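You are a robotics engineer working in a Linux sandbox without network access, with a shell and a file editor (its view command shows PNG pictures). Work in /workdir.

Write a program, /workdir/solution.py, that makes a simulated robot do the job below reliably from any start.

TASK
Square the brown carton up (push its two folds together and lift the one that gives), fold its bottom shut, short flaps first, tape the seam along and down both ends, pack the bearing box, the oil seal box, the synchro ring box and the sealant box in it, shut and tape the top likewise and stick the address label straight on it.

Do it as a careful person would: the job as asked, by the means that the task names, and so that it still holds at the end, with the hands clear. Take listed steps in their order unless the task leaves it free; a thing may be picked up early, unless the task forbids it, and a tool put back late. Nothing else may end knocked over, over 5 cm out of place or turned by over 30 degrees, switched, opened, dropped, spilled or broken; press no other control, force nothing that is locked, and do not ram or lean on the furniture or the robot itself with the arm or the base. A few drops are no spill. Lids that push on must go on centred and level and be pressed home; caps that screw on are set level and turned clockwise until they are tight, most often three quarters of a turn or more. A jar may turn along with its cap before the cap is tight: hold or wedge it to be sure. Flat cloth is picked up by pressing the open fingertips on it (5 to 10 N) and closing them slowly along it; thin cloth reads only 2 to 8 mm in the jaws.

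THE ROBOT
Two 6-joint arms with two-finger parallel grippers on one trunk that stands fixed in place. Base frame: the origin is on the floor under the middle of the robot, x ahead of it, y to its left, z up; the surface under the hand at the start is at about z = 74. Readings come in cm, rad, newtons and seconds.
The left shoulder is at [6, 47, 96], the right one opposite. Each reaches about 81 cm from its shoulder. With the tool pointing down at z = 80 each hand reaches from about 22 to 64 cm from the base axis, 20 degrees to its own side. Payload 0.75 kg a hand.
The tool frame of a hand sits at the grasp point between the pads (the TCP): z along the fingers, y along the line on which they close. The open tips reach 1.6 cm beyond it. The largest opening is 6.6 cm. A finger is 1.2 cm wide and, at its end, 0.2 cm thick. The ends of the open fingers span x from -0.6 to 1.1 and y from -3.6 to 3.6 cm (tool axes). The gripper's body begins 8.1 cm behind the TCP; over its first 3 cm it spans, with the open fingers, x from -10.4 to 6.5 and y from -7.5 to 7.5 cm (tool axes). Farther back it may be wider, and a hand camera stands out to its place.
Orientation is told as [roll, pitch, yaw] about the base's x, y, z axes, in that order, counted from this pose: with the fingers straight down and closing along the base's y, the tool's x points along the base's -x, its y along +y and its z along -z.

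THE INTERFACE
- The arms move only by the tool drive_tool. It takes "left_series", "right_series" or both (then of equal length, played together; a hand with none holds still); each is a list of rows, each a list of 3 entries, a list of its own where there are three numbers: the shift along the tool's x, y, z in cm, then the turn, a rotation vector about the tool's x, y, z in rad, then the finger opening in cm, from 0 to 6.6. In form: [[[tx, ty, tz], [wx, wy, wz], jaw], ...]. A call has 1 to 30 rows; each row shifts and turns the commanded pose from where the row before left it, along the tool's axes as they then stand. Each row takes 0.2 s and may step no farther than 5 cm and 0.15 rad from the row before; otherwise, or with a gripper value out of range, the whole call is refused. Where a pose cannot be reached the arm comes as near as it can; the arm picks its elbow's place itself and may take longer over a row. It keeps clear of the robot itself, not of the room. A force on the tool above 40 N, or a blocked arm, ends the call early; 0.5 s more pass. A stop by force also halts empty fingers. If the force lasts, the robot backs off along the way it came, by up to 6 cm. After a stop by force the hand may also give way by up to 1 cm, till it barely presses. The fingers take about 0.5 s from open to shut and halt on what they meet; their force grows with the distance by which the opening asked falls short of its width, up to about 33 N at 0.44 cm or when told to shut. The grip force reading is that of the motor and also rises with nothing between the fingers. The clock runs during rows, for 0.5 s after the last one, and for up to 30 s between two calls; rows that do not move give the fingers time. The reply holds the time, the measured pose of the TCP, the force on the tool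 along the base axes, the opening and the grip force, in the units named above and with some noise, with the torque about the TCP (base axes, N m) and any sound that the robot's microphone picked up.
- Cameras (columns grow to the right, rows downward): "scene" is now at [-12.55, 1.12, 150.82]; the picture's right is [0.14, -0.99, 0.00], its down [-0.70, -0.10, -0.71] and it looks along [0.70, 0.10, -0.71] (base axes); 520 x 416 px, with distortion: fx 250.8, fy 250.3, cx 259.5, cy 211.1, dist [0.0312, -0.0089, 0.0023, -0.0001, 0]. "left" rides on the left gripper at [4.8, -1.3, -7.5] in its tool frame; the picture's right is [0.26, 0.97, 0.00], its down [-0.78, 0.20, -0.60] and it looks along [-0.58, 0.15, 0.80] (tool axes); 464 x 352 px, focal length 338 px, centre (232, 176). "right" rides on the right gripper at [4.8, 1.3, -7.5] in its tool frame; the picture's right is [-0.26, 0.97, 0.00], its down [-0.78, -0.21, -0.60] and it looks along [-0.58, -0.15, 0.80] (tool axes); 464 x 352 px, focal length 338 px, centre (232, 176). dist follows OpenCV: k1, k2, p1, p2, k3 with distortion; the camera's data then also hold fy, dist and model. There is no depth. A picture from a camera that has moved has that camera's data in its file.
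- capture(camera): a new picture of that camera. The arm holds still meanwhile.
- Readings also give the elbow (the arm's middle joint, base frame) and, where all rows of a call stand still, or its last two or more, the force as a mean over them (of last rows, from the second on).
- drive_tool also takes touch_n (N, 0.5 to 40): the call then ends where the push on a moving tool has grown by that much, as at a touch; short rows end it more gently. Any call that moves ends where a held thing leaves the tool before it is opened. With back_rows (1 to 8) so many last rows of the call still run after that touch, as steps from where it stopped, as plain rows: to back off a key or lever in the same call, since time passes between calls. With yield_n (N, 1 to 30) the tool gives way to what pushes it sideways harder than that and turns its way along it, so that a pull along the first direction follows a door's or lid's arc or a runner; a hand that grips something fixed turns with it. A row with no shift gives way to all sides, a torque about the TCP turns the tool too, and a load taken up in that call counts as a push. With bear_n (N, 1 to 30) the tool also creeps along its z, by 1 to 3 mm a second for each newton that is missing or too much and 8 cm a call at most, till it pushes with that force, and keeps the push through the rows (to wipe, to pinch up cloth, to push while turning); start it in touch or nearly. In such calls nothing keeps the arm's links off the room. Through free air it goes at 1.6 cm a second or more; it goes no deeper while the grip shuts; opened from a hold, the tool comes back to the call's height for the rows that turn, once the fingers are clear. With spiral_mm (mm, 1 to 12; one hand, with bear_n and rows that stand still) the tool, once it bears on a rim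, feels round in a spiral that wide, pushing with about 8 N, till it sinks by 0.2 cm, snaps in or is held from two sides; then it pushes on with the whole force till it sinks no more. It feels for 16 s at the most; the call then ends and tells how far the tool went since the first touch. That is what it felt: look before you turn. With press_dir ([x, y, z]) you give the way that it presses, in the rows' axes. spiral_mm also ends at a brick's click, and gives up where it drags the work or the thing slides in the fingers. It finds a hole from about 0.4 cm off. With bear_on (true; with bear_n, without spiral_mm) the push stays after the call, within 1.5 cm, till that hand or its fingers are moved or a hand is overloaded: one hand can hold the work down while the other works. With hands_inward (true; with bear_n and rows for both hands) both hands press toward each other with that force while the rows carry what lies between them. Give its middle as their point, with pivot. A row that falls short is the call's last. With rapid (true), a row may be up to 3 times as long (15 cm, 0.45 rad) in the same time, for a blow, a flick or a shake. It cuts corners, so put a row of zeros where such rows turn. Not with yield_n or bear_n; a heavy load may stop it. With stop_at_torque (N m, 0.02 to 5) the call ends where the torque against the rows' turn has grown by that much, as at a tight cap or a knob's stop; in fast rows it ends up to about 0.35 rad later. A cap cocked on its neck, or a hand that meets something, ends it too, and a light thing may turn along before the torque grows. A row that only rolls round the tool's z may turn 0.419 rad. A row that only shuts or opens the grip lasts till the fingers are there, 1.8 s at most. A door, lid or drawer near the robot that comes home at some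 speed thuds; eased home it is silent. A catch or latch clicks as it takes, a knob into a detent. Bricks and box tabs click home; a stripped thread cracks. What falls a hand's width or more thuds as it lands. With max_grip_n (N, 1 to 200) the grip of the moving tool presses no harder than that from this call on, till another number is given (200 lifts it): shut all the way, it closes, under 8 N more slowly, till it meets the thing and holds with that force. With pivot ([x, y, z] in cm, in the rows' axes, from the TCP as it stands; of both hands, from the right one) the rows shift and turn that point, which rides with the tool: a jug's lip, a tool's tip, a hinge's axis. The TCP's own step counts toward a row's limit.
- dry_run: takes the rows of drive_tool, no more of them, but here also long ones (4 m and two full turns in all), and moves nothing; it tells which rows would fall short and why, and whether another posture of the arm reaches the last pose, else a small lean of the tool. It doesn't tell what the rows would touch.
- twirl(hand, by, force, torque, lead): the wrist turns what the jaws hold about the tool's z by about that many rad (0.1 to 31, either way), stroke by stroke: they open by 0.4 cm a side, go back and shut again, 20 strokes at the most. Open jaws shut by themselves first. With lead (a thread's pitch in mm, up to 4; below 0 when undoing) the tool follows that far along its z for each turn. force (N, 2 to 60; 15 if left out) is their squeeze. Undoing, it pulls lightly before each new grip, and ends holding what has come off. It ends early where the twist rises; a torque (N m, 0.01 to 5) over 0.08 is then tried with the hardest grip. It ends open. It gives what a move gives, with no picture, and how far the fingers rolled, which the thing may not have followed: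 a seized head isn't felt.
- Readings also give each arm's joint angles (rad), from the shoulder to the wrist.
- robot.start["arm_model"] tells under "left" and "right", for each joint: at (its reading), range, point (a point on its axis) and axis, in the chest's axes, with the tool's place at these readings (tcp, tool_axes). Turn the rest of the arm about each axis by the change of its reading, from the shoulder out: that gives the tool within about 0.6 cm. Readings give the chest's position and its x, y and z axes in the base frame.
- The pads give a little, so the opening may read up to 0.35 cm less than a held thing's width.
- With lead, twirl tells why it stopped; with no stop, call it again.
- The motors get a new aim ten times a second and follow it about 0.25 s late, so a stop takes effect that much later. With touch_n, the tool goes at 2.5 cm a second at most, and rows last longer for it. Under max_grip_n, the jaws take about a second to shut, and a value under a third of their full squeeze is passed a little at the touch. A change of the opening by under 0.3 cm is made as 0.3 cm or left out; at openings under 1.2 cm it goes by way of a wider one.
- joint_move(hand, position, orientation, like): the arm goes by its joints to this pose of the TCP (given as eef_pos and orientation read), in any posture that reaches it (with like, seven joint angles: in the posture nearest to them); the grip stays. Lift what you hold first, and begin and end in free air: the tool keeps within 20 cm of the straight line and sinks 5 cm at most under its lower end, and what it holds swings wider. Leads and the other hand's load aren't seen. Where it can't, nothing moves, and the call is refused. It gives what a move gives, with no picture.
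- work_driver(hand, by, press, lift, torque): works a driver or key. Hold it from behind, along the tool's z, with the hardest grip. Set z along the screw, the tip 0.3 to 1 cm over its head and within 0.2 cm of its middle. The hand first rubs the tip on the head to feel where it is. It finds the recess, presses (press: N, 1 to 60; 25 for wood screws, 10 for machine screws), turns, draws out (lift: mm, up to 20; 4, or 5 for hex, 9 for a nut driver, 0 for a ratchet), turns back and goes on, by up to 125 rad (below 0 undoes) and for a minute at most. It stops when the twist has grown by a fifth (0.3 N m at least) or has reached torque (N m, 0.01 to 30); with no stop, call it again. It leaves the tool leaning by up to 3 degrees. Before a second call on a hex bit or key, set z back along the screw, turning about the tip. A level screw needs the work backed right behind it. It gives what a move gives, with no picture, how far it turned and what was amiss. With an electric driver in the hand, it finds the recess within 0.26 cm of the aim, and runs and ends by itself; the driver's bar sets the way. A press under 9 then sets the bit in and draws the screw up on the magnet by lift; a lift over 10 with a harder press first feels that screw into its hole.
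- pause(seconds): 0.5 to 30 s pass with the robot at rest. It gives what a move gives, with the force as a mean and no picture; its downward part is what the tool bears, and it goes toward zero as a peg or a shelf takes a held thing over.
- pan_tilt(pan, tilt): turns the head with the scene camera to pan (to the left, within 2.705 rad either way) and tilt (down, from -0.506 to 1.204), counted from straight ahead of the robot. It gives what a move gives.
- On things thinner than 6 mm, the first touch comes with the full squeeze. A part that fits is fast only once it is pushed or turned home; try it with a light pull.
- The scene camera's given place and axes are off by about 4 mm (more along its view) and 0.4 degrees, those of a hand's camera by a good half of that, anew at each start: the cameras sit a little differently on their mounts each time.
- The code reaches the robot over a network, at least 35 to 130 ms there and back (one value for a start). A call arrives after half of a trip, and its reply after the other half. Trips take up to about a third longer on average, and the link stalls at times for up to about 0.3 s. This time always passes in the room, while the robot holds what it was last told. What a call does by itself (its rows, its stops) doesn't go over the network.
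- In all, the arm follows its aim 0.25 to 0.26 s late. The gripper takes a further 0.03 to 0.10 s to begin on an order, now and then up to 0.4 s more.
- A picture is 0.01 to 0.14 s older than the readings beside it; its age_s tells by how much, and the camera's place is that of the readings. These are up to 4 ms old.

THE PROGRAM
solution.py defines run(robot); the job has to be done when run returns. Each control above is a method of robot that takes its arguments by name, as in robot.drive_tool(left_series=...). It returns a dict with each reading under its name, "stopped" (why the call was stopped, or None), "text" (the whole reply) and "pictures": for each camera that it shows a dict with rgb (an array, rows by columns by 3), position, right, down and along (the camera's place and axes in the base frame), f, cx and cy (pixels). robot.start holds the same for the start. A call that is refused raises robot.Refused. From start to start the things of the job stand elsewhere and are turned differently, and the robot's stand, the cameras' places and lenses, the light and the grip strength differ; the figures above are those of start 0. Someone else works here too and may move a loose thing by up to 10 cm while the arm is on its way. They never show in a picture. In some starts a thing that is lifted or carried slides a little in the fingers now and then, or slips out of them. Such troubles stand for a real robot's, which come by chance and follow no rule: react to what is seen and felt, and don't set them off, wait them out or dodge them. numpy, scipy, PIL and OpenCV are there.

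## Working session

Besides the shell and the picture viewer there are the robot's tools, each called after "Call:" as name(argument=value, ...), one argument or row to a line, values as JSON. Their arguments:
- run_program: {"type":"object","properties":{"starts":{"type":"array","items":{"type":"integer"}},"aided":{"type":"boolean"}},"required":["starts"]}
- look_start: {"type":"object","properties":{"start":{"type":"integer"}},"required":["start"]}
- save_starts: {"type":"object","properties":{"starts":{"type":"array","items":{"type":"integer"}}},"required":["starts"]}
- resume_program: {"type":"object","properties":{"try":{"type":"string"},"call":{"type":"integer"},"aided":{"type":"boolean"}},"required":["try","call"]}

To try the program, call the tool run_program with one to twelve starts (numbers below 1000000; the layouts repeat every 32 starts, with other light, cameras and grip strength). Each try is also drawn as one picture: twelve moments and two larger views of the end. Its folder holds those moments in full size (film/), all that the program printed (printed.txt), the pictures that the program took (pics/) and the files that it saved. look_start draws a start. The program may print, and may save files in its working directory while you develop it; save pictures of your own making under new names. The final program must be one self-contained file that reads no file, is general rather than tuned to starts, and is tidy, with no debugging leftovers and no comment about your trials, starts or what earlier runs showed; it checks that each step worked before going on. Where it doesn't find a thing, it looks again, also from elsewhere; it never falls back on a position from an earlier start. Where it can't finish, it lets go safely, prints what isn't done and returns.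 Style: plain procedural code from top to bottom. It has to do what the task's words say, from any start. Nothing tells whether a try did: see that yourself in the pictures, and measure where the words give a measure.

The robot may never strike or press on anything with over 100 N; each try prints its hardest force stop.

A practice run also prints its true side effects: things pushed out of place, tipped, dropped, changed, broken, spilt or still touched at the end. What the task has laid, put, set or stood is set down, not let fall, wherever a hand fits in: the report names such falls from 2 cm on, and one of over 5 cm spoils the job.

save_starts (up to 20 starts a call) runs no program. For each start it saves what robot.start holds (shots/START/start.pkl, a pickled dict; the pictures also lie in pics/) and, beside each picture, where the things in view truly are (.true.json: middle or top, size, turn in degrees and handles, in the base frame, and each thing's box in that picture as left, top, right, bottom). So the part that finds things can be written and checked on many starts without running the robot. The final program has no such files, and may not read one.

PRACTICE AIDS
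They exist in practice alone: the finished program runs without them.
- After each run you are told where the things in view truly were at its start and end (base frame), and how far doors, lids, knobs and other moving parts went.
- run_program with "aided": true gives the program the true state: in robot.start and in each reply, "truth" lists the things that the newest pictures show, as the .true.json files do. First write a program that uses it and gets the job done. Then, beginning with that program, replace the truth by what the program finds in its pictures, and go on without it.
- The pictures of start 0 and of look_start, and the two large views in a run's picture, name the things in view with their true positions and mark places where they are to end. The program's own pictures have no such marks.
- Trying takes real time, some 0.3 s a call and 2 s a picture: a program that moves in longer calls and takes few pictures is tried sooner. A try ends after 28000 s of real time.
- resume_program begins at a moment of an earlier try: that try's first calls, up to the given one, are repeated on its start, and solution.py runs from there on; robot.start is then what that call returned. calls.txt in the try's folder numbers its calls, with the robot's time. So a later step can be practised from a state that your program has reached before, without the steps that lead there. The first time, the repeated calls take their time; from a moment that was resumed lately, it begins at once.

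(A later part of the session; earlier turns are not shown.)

```bash
cd /workdir; wc -l src/*.py; cat src/a_core.py src/b_see.py
```

```text
   420 src/a_core.py
   363 src/b_see.py
   184 src/b_things.py
   225 src/c_open.py
   292 src/d_flaps.py
   238 src/e_tape.py
   146 src/f_pack.py
   122 src/g_label.py
    65 src/h_job.py
   117 src/z_dbg.py
  2172 total
"""Erect, tape, pack, close and label a carton with a two-armed robot. Lengths in cm, angles in rad."""
import cv2
import numpy as np
from scipy import ndimage, optimize
from scipy.spatial.transform import Rotation

TABLE = 74.0
UP = np.array([0.0, 0.0, 1.0])
HANDS = ('left', 'right')
SIDE = {'left': 1, 'right': -1}

# The arms
SHOULDER = {'left': np.array([6.0, 47.0, 96.0]), 'right': np.array([6.0, -47.0, 96.0])}
UPPER_ARM, FOREARM, WRIST_TO_TCP, ELBOW_KINK = 30.59, 30.0, 20.0, 0.196
TCP_TO_TIP = 1.6
OPEN = 6.6
POINTING_DOWN = np.diag([-1.0, 1.0, -1.0])
# Balls that cover a hand, in tool axes: x, y, z, radius
HAND_BALLS = np.array([[0, s * y, z, r] for s in (-1, 1) for y, z, r in
                       ((0.3, 0.6, 1.0), (3.3, 0.6, 1.0), (1.5, -2, 1.6), (4.0, -2, 1.6), (2, -5.5, 2.3),
                        (4.8, -5.5, 2.3), (2, -10.3, 3.0), (5.4, -10.3, 3.0))]
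                      + [[-8, 0, -11, 3.0], [-4.5, 0, -13.5, 3.0], [4.8, 0, -9, 2.2], [0, 0, -15, 3.8], [0, 0, -20, 3.8]])
# Edges of the left arm's foot on the robot's base, as x, y of both ends
BASE_TOP, BASE_COLOUR = 83.3, np.array([1.0, 1.0, 1.04])
ARM_FOOT = np.array([[2.5, 37.25, 9.5, 37.25], [10.75, 37.55, 15.35, 42.15], [1.5, 37.8, -2.1, 41.4],
                     [3.7, 41.25, 8.3, 41.25], [9.2, 41.5, 12.2, 44.5], [3.1, 41.8, 0.9, 44.0]])

# The carton, measured between its creases
LENGTH, WIDTH, HEIGHT, FLAP, CARD = 22.0, 15.0, 10.1, 7.5, 0.35

state = {}


class Failed(Exception):
    """A step can't be done; the message says which."""


class Again(Failed):
    """A step has not worked, but may when it is begun anew."""


def need(condition, trouble):
    if not condition:
        raise Again(trouble)


# ---------------------------------------------------------------- geometry

def vec(*values):
    return np.array(values, float)


def unit(v):
    return np.asarray(v, float) / np.linalg.norm(v)


def level(v):
    return np.asarray(v, float) * (1, 1, 0)


def heading(angle):
    return vec(np.cos(angle), np.sin(angle), 0)


def bearing(v):
    return np.arctan2(v[1], v[0])


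def wrap(angle, period=2 * np.pi):
    return (angle + period / 2) % period - period / 2


def turn(axis, angle):
    return Rotation.from_rotvec(unit(axis) * angle).as_matrix()


def rotvec(R):
    return Rotation.from_matrix(R).as_rotvec()


def frame(z, y):
    z = unit(z)
    y = unit(y - z * (y @ z))
    return np.stack([np.cross(y, z), y, z], 1)


def tilted(toward, tilt, roll=0.0):
    """Tool axes with the fingers tilted from straight down toward a level direction, closing level at roll 0."""
    return frame(-UP * np.cos(tilt) + toward * np.sin(tilt), np.cross(UP, toward)) @ turn(UP, roll)


def tip_at(point, R, *jaw):
    """The pose that has the middle of the fingertips at a point."""
    return (np.asarray(point, float) - TCP_TO_TIP * R[:, 2], R) + jaw


# ---------------------------------------------------------------- kinematics

def joints_for(hand, p, R, flip=False):
    """Waist, shoulder, elbow and three wrist angles for a pose."""
    wrist = p - WRIST_TO_TCP * R[:, 2] - SHOULDER[hand]
    bend = np.arccos(np.clip((wrist @ wrist - UPPER_ARM ** 2 - FOREARM ** 2) / (2 * UPPER_ARM * FOREARM), -1, 1))
    lean = (np.arctan2(np.hypot(*wrist[:2]), wrist[2])
            - np.arctan2(FOREARM * np.sin(bend), UPPER_ARM + FOREARM * np.cos(bend)))
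    M = (turn(UP, bearing(wrist)) @ turn((0, 1, 0), lean + bend)).T @ R
    twist, pitch, roll = np.arctan2(M[1, 2], M[0, 2]), np.arccos(np.clip(M[2, 2], -1, 1)), np.arctan2(M[2, 1], -M[2, 0])
    if flip:
        twist, pitch, roll = wrap(twist + np.pi), -pitch, wrap(roll + np.pi)
    return vec(bearing(wrist), lean - ELBOW_KINK, bend + ELBOW_KINK, twist, pitch, roll)


def slack(hand, p, R, flip=False):
    """How far a pose is inside the joint ranges; below 0 it is out of reach."""
    q = joints_for(hand, p, R, flip)
    return min(1.2 - q[1], q[2] - 0.55, 3.05 - q[2], 3.05 - abs(q[3]), 2.15 - q[4], q[4] + 1.8, 3.05 - abs(q[5]))


def comfort(hand, poses, flip=False):
    """How far a series of poses keeps from the joints' limits, and from making a joint jump."""
    q = np.array([joints_for(hand, *pose[:2], flip) for pose in poses])
    return min(min(slack(hand, *pose[:2], flip) for pose in poses), 0.3 * (1.3 - np.abs(np.diff(q, axis=0)).max()))


def arm_at(hand, q):
    """TCP, tool axes and the forearm's direction for rows of joint angles."""
    q = np.atleast_2d(q)
    upper = Rotation.from_euler('ZY', np.stack([q[:, 0], q[:, 1] + ELBOW_KINK], 1)).as_matrix()
    fore = Rotation.from_euler('ZY', np.stack([q[:, 0], q[:, 1] + q[:, 2]], 1)).as_matrix()
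    R = fore @ Rotation.from_euler('ZYZ', q[:, 3:]).as_matrix()
    p = SHOULDER[hand] + UPPER_ARM * upper[:, :, 2] + FOREARM * fore[:, :, 2] + WRIST_TO_TCP * R[:, :, 2]
    return p, R, fore[:, :, 2]


def arm_balls(hand, q):
    """Centres (rows by balls by 3) and radii of balls that cover the hand and forearm."""
    p, R, fore = arm_at(hand, q)
    centres = p[:, None] + np.einsum('nij,kj->nki', R, HAND_BALLS[:, :3])
    forearm = centres[:, -1:] - fore[:, None] * vec(6, 12, 18, 24, 30)[:, None]
    return np.concatenate([centres, forearm], 1), np.r_[HAND_BALLS[:, 3], [3.6] * 5]


def plan_distance(points, *names):
    """How far points are from the nearest of some obstacles, seen from above."""
    return np.min([np.linalg.norm(np.maximum(np.abs(level(points - middle) @ axes) - np.asarray(size) / 2, 0), axis=-1)
                   for middle, axes, size in map(state['obstacles'].get, names)], 0)


def clearance(hand, q):
    """For rows of joint angles, the least distance to the furniture, the things and the other arm."""
    centres, radii = arm_balls(hand, q)
    nearest = np.full(len(centres), 99.0)
    for middle, axes, size in state['obstacles'].values():
        outside = np.abs((centres - middle) @ axes) - np.asarray(size) / 2
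        distance = np.linalg.norm(np.maximum(outside, 0), axis=2) + np.minimum(outside.max(2), 0)
        nearest = np.minimum(nearest, (distance - radii).min(1))
    others, other_radii = arm_balls(other(hand), joints(other(hand)))
    between = np.linalg.norm(centres[:, :, None] - others[0], axis=3) - radii[:, None] - other_radii
    return np.minimum(nearest, between.min((1, 2)))


# ---------------------------------------------------------------- readings

def other(hand):
    return 'left' if hand == 'right' else 'right'


def measured(hand):
    reply = state['reply']
    return (np.array(reply[hand + '_eef_pos'], float),
            Rotation.from_euler('xyz', reply[hand + '_orientation']).as_matrix() @ POINTING_DOWN)


def tip(hand):
    p, R = measured(hand)
    return p + TCP_TO_TIP * R[:, 2]


def gap(hand):
    return state['reply'][hand + '_finger_gap']


def joints(hand):
    q = state['reply'][hand + '_joint angles']
    sign = -SIDE[hand]
    return vec(sign * q[0], q[1], q[3], sign * q[4], q[5], sign * q[6])


# ---------------------------------------------------------------- motion
# For each hand, 'goal' is the pose wanted, 'trim' the shift and turn added to it against sag and
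# friction, 'sag' the part of that which it needs in free air, and 'aim' the pose that the robot was last told.

def begin(robot):
    state.update(robot=robot, reply=robot.start, goal={}, aim={}, trim={}, sag={}, heard='', jaw={h: OPEN for h in HANDS})
    state.update({'camera error': np.zeros(6), 'white balance': {camera: 1.0 for camera in HANDS + ('scene',)}})
    state['obstacles'] = {'table': (vec(60, 0, TABLE - 10), np.eye(3), (200, 300, 20)),
                          'robot base': (vec(-2.2, 0, 73.3), np.eye(3), (40, 120, 20)),
                          'leaflet and wall': (vec(92, 0, 90), np.eye(3), (40, 300, 32))}
    for hand in HANDS:
        restart(hand, measured(hand))


def restart(hand, pose):
    state['goal'][hand] = state['aim'][hand] = pose
    state['trim'][hand] = np.zeros(6)
    state['sag'][hand] = 0.0


def drive(paths, **options):
    """Play rows of (position, axes, opening) for one hand or both; returns why the robot stopped, if it did."""
    for first in range(0, max(map(len, paths.values())), 30):
        series = {}
        for hand, path in paths.items():
            rows = []
            for p1, R1, jaw in path[first:first + 30]:
                p, R = state['aim'][hand]
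                rows.append([(R.T @ (p1 - p)).tolist(), rotvec(R.T @ R1).tolist(), float(jaw)])
                state['aim'][hand] = (p1, R1)
            series[hand + '_series'] = rows
        reply = state['reply'] = state['robot'].drive_tool(**series, **options)
        state['heard'] += ''.join(line for line in reply['text'].splitlines() if line.startswith('heard'))
        if reply['stopped'] or 'out of reach' in reply['text']:
            for hand in paths:
                restart(hand, measured(hand))
            if reply['stopped']:
                keep_pressing([hand for hand in HANDS if hand not in paths])
            return reply['stopped'] or 'out of reach'
    return None


def keep_pressing(hands):
    """A stop lets both arms go slack; give a hand that had no part in it its push back."""
    for hand in hands:
        (p, R), (p_now, R_now) = state['aim'][hand], measured(hand)
        step = [(R_now.T @ (p - state['sag'][hand] * UP - p_now) / 4).tolist(), [0.0] * 3, float(state['jaw'][hand])]
        state['aim'][hand] = (p, R_now)
        state['reply'] = state['robot'].drive_tool(**{hand + '_series': [step] * 4})
        if state['reply']['stopped']:
            for either in HANDS:
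                restart(either, measured(either))


def move(speed=12.0, spin=0.6, **arguments):
    """Straight moves: left= and right= take a pose (position, axes[, opening]) or a list of them."""
    routes = {h: arguments.pop(h) for h in HANDS if h in arguments}
    routes = {h: [route] if isinstance(route, tuple) else route for h, route in routes.items()}
    last = {h: state['aim'][h] for h in routes}
    paths = {h: [] for h in routes}
    for i in range(max(map(len, routes.values()))):
        steps = {}
        for hand, route in routes.items():
            p, R, *jaw = route[min(i, len(route) - 1)]
            state['goal'][hand], trim = (p, R), state['trim'][hand]
            state['jaw'][hand] = jaw[0] if jaw else state['jaw'][hand]
            R = Rotation.from_rotvec(trim[3:]).as_matrix() @ R
            steps[hand] = (p + trim[:3] - last[hand][0], rotvec(last[hand][1].T @ R))
        seconds = max(max(np.linalg.norm(d) / speed, np.linalg.norm(w) / spin) for d, w in steps.values())
        count = max(1, int(np.ceil(seconds / 0.2)))
        for hand, (d, w) in steps.items():
            p, R = last[hand][:2]
            paths[hand] += [(p + d * k / count, R @ Rotation.from_rotvec(w * k / count).as_matrix(), state['jaw'][hand])
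                            for k in range(1, count + 1)]
            last[hand] = paths[hand][-1]
    return drive(paths, **arguments)


def correct(hand, pressing=(), gain=0.8):
    """Add what the hand misses its goal by to its trim, except along the directions in which it presses."""
    (p, R), (p_now, R_now) = state['goal'][hand], measured(hand)
    miss = p - p_now
    for direction in pressing:
        miss = miss - direction * (miss @ direction)
    limit = np.repeat([6.5, 0.15], 3)
    state['trim'][hand] = np.clip(state['trim'][hand] + gain * np.r_[miss, rotvec(R @ R_now.T)], -limit, limit)
    if not pressing:
        state['sag'][hand] = np.clip(state['trim'][hand][2], 0, 1.3)


def steer(hand, poses, speed=8.0, pressing=()):
    """Go through the poses one call at a time, correcting after each. Joint friction alone can stop a call, so
    a stopped one is tried once more."""
    for pose in poses:
        trim = state['trim'][hand]
        if move(speed, **{hand: pose}):
            state['trim'][hand] = trim
            if move(speed / 2, **{hand: pose}):
                return
        correct(hand, pressing)


def stand_firm(hand):
    """Let a hand that presses on something push back against what moves it aside."""
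    if np.linalg.norm(level(measured(hand)[0] - state['goal'][hand][0])) > 0.25:
        correct(hand, [UP], 1.0)
        move(5, **{hand: state['goal'][hand]})


def press_down(hand, depth=4.2):
    """Aim a hand that rests on something so far below where it is, or less far where that is too much."""
    goal, trim = state['goal'][hand], state['trim'][hand].copy()
    for _ in range(5):
        trim[2] = measured(hand)[0][2] - depth - goal[0][2]
        state['trim'][hand] = trim.copy()
        if move(4, **{hand: goal}):
            depth *= 0.85
        elif measured(hand)[0][2] - state['aim'][hand][0][2] > depth - 0.4:
            break


def bear_down(hand, pose):
    """Keep the push that the hand exerts, and add to it till the hand is down at the pose."""
    state['trim'][hand][:3] = state['aim'][hand][0] - pose[0]
    for _ in range(4):
        move(5, **{hand: pose})
        if measured(hand)[0][2] < pose[0][2] + 0.15:
            break
        correct(hand, gain=1.0)


def shifted(hand, by, *jaw):
    p, R = state['goal'][hand]
    return (p + by, R) + jaw


def withdraw(hand, *shifts):
    """Take a hand away through shifts from where it is; where the arm can't go straight, by its joints."""
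    p, R = state['goal'][hand]
    if move(8, **{hand: [(p + shift, R) for shift in shifts]}):
        for shift in shifts:
            if (p + shift)[2] > measured(hand)[0][2] + 1:
                joint_move(hand, raised(hand, joints_for(hand, p + shift, R, joints(hand)[4] < 0), 0))


def set_jaw(hand, opening, **options):
    state['jaw'][hand] = opening
    return drive({hand: [state['aim'][hand] + (opening,)] * 4}, **options)


def joint_move(hand, q):
    """Go to joint angles along a straight line in joint space, in halves where the robot refuses the whole."""
    p, R, _ = arm_at(hand, q)
    sign = -SIDE[hand]
    like = [float(a) for a in (sign * q[0], q[1], 0.0, q[2], sign * q[3], q[4], sign * q[5])]
    try:
        state['reply'] = state['robot'].joint_move(
            hand=hand, position=p[0].tolist(), like=like,
            orientation=Rotation.from_matrix(R[0] @ POINTING_DOWN).as_euler('xyz').tolist())
    except state['robot'].Refused as refusal:
        if np.abs(q - joints(hand)).max() < 0.4:
            raise Again('the %s arm has no way on: %s' % (hand, refusal))
        joint_move(hand, (q + joints(hand)) / 2)
        joint_move(hand, q)
        return
    restart(hand, measured(hand) if state['reply']['stopped'] else (p[0], R[0]))
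    if state['reply']['stopped']:
        keep_pressing([other(hand)])


def raised(hand, q, lift):
    """Joint angles with the tool higher up, and drawn toward the shoulder as far as that takes."""
< truncated lines 372-497 >
...ture, centre), -999, 999))
                cv2.circle(picture['clear'], pixel, int(radius * pixels_per_cm(picture, centre) + 0.5), 0, -1)
        dark = (picture['hsv'][..., 1] < 0.2) & (picture['hsv'][..., 2] < 0.6)
        picture['clear'][cv2.dilate(dark.astype(np.uint8), np.ones((5, 5))) == 0] = 1
    picture['edges'] = {0: edges * picture['clear'][..., None]}
    return picture


def coloured(picture, colour):
    first, second = (picture['chroma'] @ np.float32(bound[:2]) > bound[2] for bound in COLOURS[colour])
    return (first & second).astype(np.uint8)


def whitish(picture):
    hsv = picture['hsv']
    return ((hsv[..., 1] < 0.25) & (hsv[..., 2] > 0.85 * np.percentile(hsv[::2, ::2, 2], 99))).astype(np.uint8)


def cuboid(middle, size):
    """The six faces of an upright box, its top last."""
    square = vec((-1, -1), (1, -1), (1, 1), (-1, 1))
    faces = [np.roll(np.c_[square, [side] * 4], axis, 1) for axis in (1, 2, 0) for side in (-1, 1)]
    return np.asarray(middle) + np.array(faces) * np.asarray(size) / 2


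def line(p, q, count):
    """The outline of a straight edge."""
    return np.linspace(p, q, 2 * count + 1)[1::2], np.tile(np.subtract(q, p) / count, (count, 1))


def circle(middle, radius, count=24):
    """The outline of a level circle."""
    angles = np.linspace(0, 2 * np.pi, count, endpoint=False)
    ring = np.stack([np.cos(angles), np.sin(angles), 0 * angles], 1) * radius
    return middle + ring, np.cross(UP, ring) * 2 * np.pi / count


def joined(outlines):
    return [np.concatenate(part) for part in zip(*outlines)]


def outline(faces, eye, step=1.0):
    """Points along the edges of faces that an eye sees, each with the piece of edge that it stands for."""
    starts, sides = faces.reshape(-1, 3), (np.roll(faces, -1, 1) - faces).reshape(-1, 3)
    _, once = np.unique(np.round(2 * starts + sides, 1) + 0.0, axis=0, return_index=True)
    starts, sides = starts[once], sides[once]
    counts = np.ceil(np.linalg.norm(sides, axis=1) / step).astype(int)
    index = np.repeat(np.arange(len(sides)), counts)
    pieces = sides[index] / counts[index, None]
    points = starts[index] + pieces * (np.arange(len(index)) - (np.cumsum(counts) - counts)[index] + 0.5)[:, None]
    rays = (eye - points) / np.linalg.norm(eye - points, axis=1, keepdims=True)
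    a, b = faces[:, 1] - faces[:, 0], faces[:, 3] - faces[:, 0]
    into_face = np.linalg.inv(np.stack([a, b, np.cross(a, b)], 2))
    origin = (points - faces[:, :1]) @ into_face.transpose(0, 2, 1)
    way = rays @ into_face.transpose(0, 2, 1)
    distance = -origin[..., 2] / np.where(np.abs(way[..., 2]) < 1e-9, 1e-9, way[..., 2])
    hit = origin[..., :2] + distance[..., None] * way[..., :2]
    seen = ~((distance > 0.2) & (np.abs(hit - 0.5).max(2) < 0.5)).any(0)
    return points[seen], pieces[seen]


def rigid(faces, step=1.0):
    return lambda eye: outline(faces, eye, step)


def agreement(picture, points, pieces, blur=0, shifts=np.zeros((1, 3))):
    """For each shift of an outline, how many pixels of it lie on edges; also how many pixels of it are in view."""
    blur = round(2 * blur) / 2 if blur > 0.6 else 0
    if blur not in picture['edges']:
        picture['edges'][blur] = cv2.GaussianBlur(picture['edges'][0], (0, 0), blur)
    pixels = project(picture, points)
    dx, dy = (project(picture, points + pieces) - pixels).T
    length = np.hypot(dx, dy) + 1e-6
    wanted = np.stack([dy * dy - dx * dx, -2 * dx * dy], 1) / length[:, None]
    found = sample(picture['edges'][blur], project(picture, points + shifts[:, None]))
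    return found.reshape(len(shifts), -1) @ wanted.ravel(), length @ sample(picture['clear'], pixels) + 1e-6


def fit_place(picture, model, middle, yaw, reach, swing, step=1.0):
    """Slide and turn a model, up to reach and swing from a guess, to where it fits the edges best.
    model(eye) gives its outline in its own axes. Returns the middle, the yaw and the share of outline found."""
    def search(middle, yaws, reach, step):
        steps = np.arange(-round(reach / step), round(reach / step) + 1) * step
        shifts = np.stack(np.meshgrid(steps, steps, [0.0]), -1).reshape(-1, 3)
        found = []
        for i, angle in enumerate(yaws):
            Q = turn(UP, angle)
            if i == 0 or step == first_step:
                points, pieces = model((picture['position'] - middle) @ Q)
            every = 2 if len(shifts) > 100 else 1
            on_edges, in_view = agreement(picture, middle + points[::every] @ Q.T, pieces[::every] @ Q.T,
                                          0.6 * step * pixels_per_cm(picture, middle), shifts)
            found.append((on_edges.max() / in_view, middle + shifts[on_edges.argmax()], angle))
        return sorted(found, key=lambda entry: -entry[0])

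    first_step = step
    radius = np.linalg.norm(level(model(picture['position'] - middle)[0]), axis=1).max()
    count = np.ceil(swing * radius / (1.5 * step))
    results = []
    for share, middle, yaw in search(middle, yaw + np.linspace(-swing, swing, int(2 * count + 1)), reach, step)[:3]:
        for step in first_step * vec(0.45, 0.25, 0.1):
            share, middle, yaw = search(middle, yaw + vec(0, -1.6, 1.6) * step / radius, 2 * step, step)[0]
        results.append((middle, yaw, share))
    return max(results, key=lambda result: result[2])


def fit_edges(picture, model, guess, spread, blurs):
    """The parameters, within about their spread of a guess, for which the outline model(parameters) lies best on
    the edges; also the share of it that is found."""
    def cost(x, blur):
        on_edges, in_view = agreement(picture, *model(guess + x * spread), blur)
        return 0.003 * x @ x - on_edges[0] / in_view

    x = np.zeros(len(guess))
    for blur in blurs:
        simplex = x + 0.7 * blur / blurs[0] * (np.eye(len(x) + 1)[:, 1:] - 0.3)
        fit = optimize.minimize(cost, x, (blur,), 'Nelder-Mead', options=dict(initial_simplex=simplex, maxfev=60, xatol=0.02))
        x = fit.x
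    return guess + x * spread, -fit.fun


def fit_silhouette(picture, rim, corners, guess, spread):
    """The parameters for which the hull of corners(parameters) passes through the rim pixels, and by how many
    pixels it misses them. Spread tells how far each parameter is likely to be from the guess."""
    def misses(parameters):
        pixels = project(picture, corners(parameters))
        hull = pixels[cv2.convexHull(pixels.astype(np.float32), returnPoints=False)[:, 0]]
        sides = np.roll(hull, -1, 0) - hull
        normals = sides[:, ::-1] * (1, -1) / (np.linalg.norm(sides, axis=1, keepdims=True) + 1e-9)
        return np.r_[(rim @ normals.T - (hull * normals).sum(1)).max(1), 3 * (parameters - guess) / spread]

    parameters = guess
    for loss, scale in (('soft_l1', 5.0), ('cauchy', 1.5)):
        fit = optimize.least_squares(misses, parameters, loss=loss, f_scale=scale, x_scale=spread, max_nfev=15, ftol=1e-3)
        parameters = fit.x
    return parameters, np.median(np.abs(fit.fun))


def patches(picture, mask, z, region, bridge, area):
    """The middles of a mask's patches of about an area, seen on a level plane within a region (x, y, reach).
    Gaps narrower than the bridge don't part a patch."""
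    step = 0.3
    steps = np.arange(-region[2], region[2], step)
    grid = np.stack(np.broadcast_arrays(region[0] + steps[:, None], region[1] + steps, z), -1)
    plan = (sample(mask.astype(np.float32), project(picture, grid)) > 0.5).astype(np.uint8)
    count, labels = cv2.connectedComponents(cv2.dilate(plan, np.ones((int(bridge / step) | 1,) * 2)))
    found = []
    for label in np.flatnonzero(np.bincount(labels[plan > 0], minlength=count) > 12):
        hull = cv2.moments(cv2.convexHull(np.argwhere((labels == label) & (plan > 0)).astype(np.float32)))
        if 0.25 * area < hull['m00'] * step ** 2 < 2.5 * area:
            found.append(grid[0, 0] + step * vec(hull['m10'], hull['m01'], 0) / hull['m00'])
    return found


def share_in(picture, mask, points):
    """The share of points, of those in view, that fall in a mask."""
    pixels = project(picture, points).reshape(-1, 2)
    clear = sample(picture['clear'], pixels)
    return sample(mask.astype(np.float32), pixels) @ clear / (clear.sum() + 1e-6)


def calibrate():
    """Find how the scene camera sits on its mount from where it sees the feet of the robot's own arms."""
    state['camera error'] = np.zeros(6)
    picture = look()
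    base = np.array([(x, y, BASE_TOP) for x in range(2, 16) for y in range(-30, 30)])
    grey = np.median(sample(picture['rgb'], project(picture, base)), 0) / BASE_COLOUR
    state['white balance']['scene'] = grey.mean() / grey
    steps = np.arange(-1.8, 1.8, 0.07)
    shifts = np.stack(np.meshgrid(steps, steps, [0.0]), -1).reshape(-1, 3)
    feet, seen = [], []
    for side in (1, -1):
        ends = np.insert(ARM_FOOT.reshape(-1, 2, 2) * (1, side), 2, BASE_TOP, axis=2)
        points, pieces = joined(line(p, q, 10) for p, q in ends)
        on_edges, in_view = agreement(picture, points, pieces, 1.0, shifts)
        if in_view > 40 and on_edges.max() > 0.25 * in_view:
            feet.append(points.mean(0))
            seen.append(project(picture, feet[-1] + shifts[on_edges.argmax()]))
    if feet:
        spread = vec(0.2, 0.2, 0.3, 0.004, 0.004, 0.004)
        state['camera error'] = optimize.least_squares(
            lambda error: np.r_[(project(remounted(picture, error), feet) - seen).ravel() / 0.35, error / spread],
            np.zeros(6), x_scale=spread).x


def seek(what, finder, free_hands=HANDS):
    """Look for a thing with the scene camera; failing that, take the free hands away and look from other sides."""
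    for pan in (None, HEAD_PAN + 0.35, HEAD_PAN - 0.35, HEAD_PAN):
        if pan is not None:
            for hand in free_hands:
                park(hand)
            turn_head(pan)
        found = finder(look())
        if found is not None:
            if pan not in (None, HEAD_PAN):
                turn_head(HEAD_PAN)
            return found
    raise Failed('%s is nowhere to be seen' % what)


# ---------------------------------------------------------------- seeing the carton
# state['carton'] tells where and how the carton is expected: the place on the table under its middle, its yaw, its
# attitude and its shape. The shape, in degrees, is the angle between the walls, the fold of each of the four upper
# flaps, and the fold of the lower ones.

FLAP_NAMES = ('right', 'far', 'left', 'near')
STANDING = np.eye(3)
LYING = np.array([[1.0, 0, 0], [0, 0, -1], [0, 1, 0]])
ON_END = np.array([[0.0, 0, -1], [0, 1, 0], [1, 0, 0]])


def carton_faces(carton):
    """The walls and flaps, each wall followed by its two flaps, around the carton's place and along its yaw."""
    a, b = (LENGTH + CARD) * heading(0), WIDTH * heading(np.radians(carton['walls'])) + vec(0, CARD, 0)
    corners = np.array([-a - b, a - b, a + b, b - a]) / 2
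    faces = []
    for i, name in enumerate(FLAP_NAMES):
        p, q = corners[i], corners[(i + 1) % 4]
        along, height = unit(q - p), HEIGHT / 2 - CARD * (i % 2)
        faces.append([p - height * UP, q - height * UP, q + height * UP, p + height * UP])
        for end, angle in ((1, np.radians(carton[name])), (-1, np.radians(carton['lower']))):
            hinge = np.array([p + 0.3 * along, q - 0.3 * along]) + end * (height + CARD / 2 * np.sin(angle)) * UP
            width = FLAP * (end * np.cos(angle) * UP + np.sin(angle) * vec(-along[1], along[0], 0))
            faces.append([hinge[0], hinge[1], hinge[1] + width, hinge[0] + width])
    faces = np.array(faces) @ carton['attitude'].T
    return faces + (0.1 - faces[..., 2].min()) * UP


def fit_carton(picture, carton, ranges, reach, swing):
    """Fit the carton's place and yaw, and those angles of its shape that have ranges to be sought in."""
    def merit(trial):
        faces = trial['place'] + carton_faces(trial) @ turn(UP, trial['yaw']).T
        on_edges, in_view = agreement(picture, *outline(faces, picture['position'], 1.5))
        return on_edges[0] - 0.2 * in_view

    for step in (1.0, 0.5):
        place, yaw, share = fit_place(picture, rigid(carton_faces(carton), 1.5), carton['place'], carton['yaw'],
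                                      reach, swing, step)
        carton = dict(carton, place=place, yaw=yaw, share=share)
        for name, (low, high) in ranges.items():
            angles = np.arange(low, high + 1, 3.0) if step == 1 else np.clip(carton[name] + vec(-3, -1.5, 0, 1.5, 3), low, high)
            carton = max((dict(carton, **{name: angle}) for angle in angles), key=merit)
        reach, swing = 1.0, 0.04
    return carton


def find_carton(picture, ranges, reach=11.0, swing=0.45):
    """The carton as expected, or moved by up to reach and swing; or None."""
    expected = state['carton']
    guesses = [expected]
    if 'walls' in ranges and expected['attitude'][2, 2] == 0:
        guesses += [dict(expected, walls=angle) for angle in np.arange(ranges['walls'][0] + 2, ranges['walls'][1], 16)
                    if abs(angle - expected['walls']) > 10]
    best = fit_carton(picture, expected, ranges, 2.0, 0.08)
    for guess in guesses:
        if best['share'] > 0.38 and guess is not expected:
            break
        best = max(best, fit_carton(picture, guess, ranges, reach, swing), key=lambda fit: fit['share'] + 0.02 * (fit is best))
    #D saw(best, ranges)
    return best if best['share'] > 0.27 else None


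def note_carton(carton):
    state['carton'] = carton
    corners, Q = carton_faces(carton).reshape(-1, 3), turn(UP, carton['yaw'])
    state['obstacles']['carton'] = (carton['place'] + Q @ (corners.max(0) + corners.min(0)) / 2, Q, np.ptp(corners, axis=0) + 1)


def expect_carton(**changes):
    note_carton(dict(state['carton'], **changes))


def see_carton(free_hands=(), **ranges):
    note_carton(seek('the carton', lambda picture: find_carton(picture, ranges), free_hands))


def confirm_carton():
    """Look once more before touching the carton, as someone may have moved it meanwhile."""
    before = state['carton']
    see_carton()
    if np.linalg.norm(state['carton']['place'] - before['place']) + 10 * abs(state['carton']['yaw'] - before['yaw']) > 1.5:
        raise Again('the carton has been moved')
    note_carton(before)


def confirm_attitude(before):
    """See that the carton has been turned as expected, and has not stayed as it was before."""
    picture = look()
    now, then = (fit_carton(picture, carton, {}, 11.0, 0.45) for carton in (state['carton'], before))
    #D print('attitude %.2f was %.2f' % (now['share'], then['share']))
    if then['share'] > max(now['share'], 0.27):
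        note_carton(then)
        raise Again('the carton has slipped')


def carton_pose():
    """The middle of the carton's walls, and the level direction of its yaw."""
    carton = state['carton']
    return carton['place'] + carton_faces(carton)[::3, :, 2].mean() * UP, heading(carton['yaw'])
```

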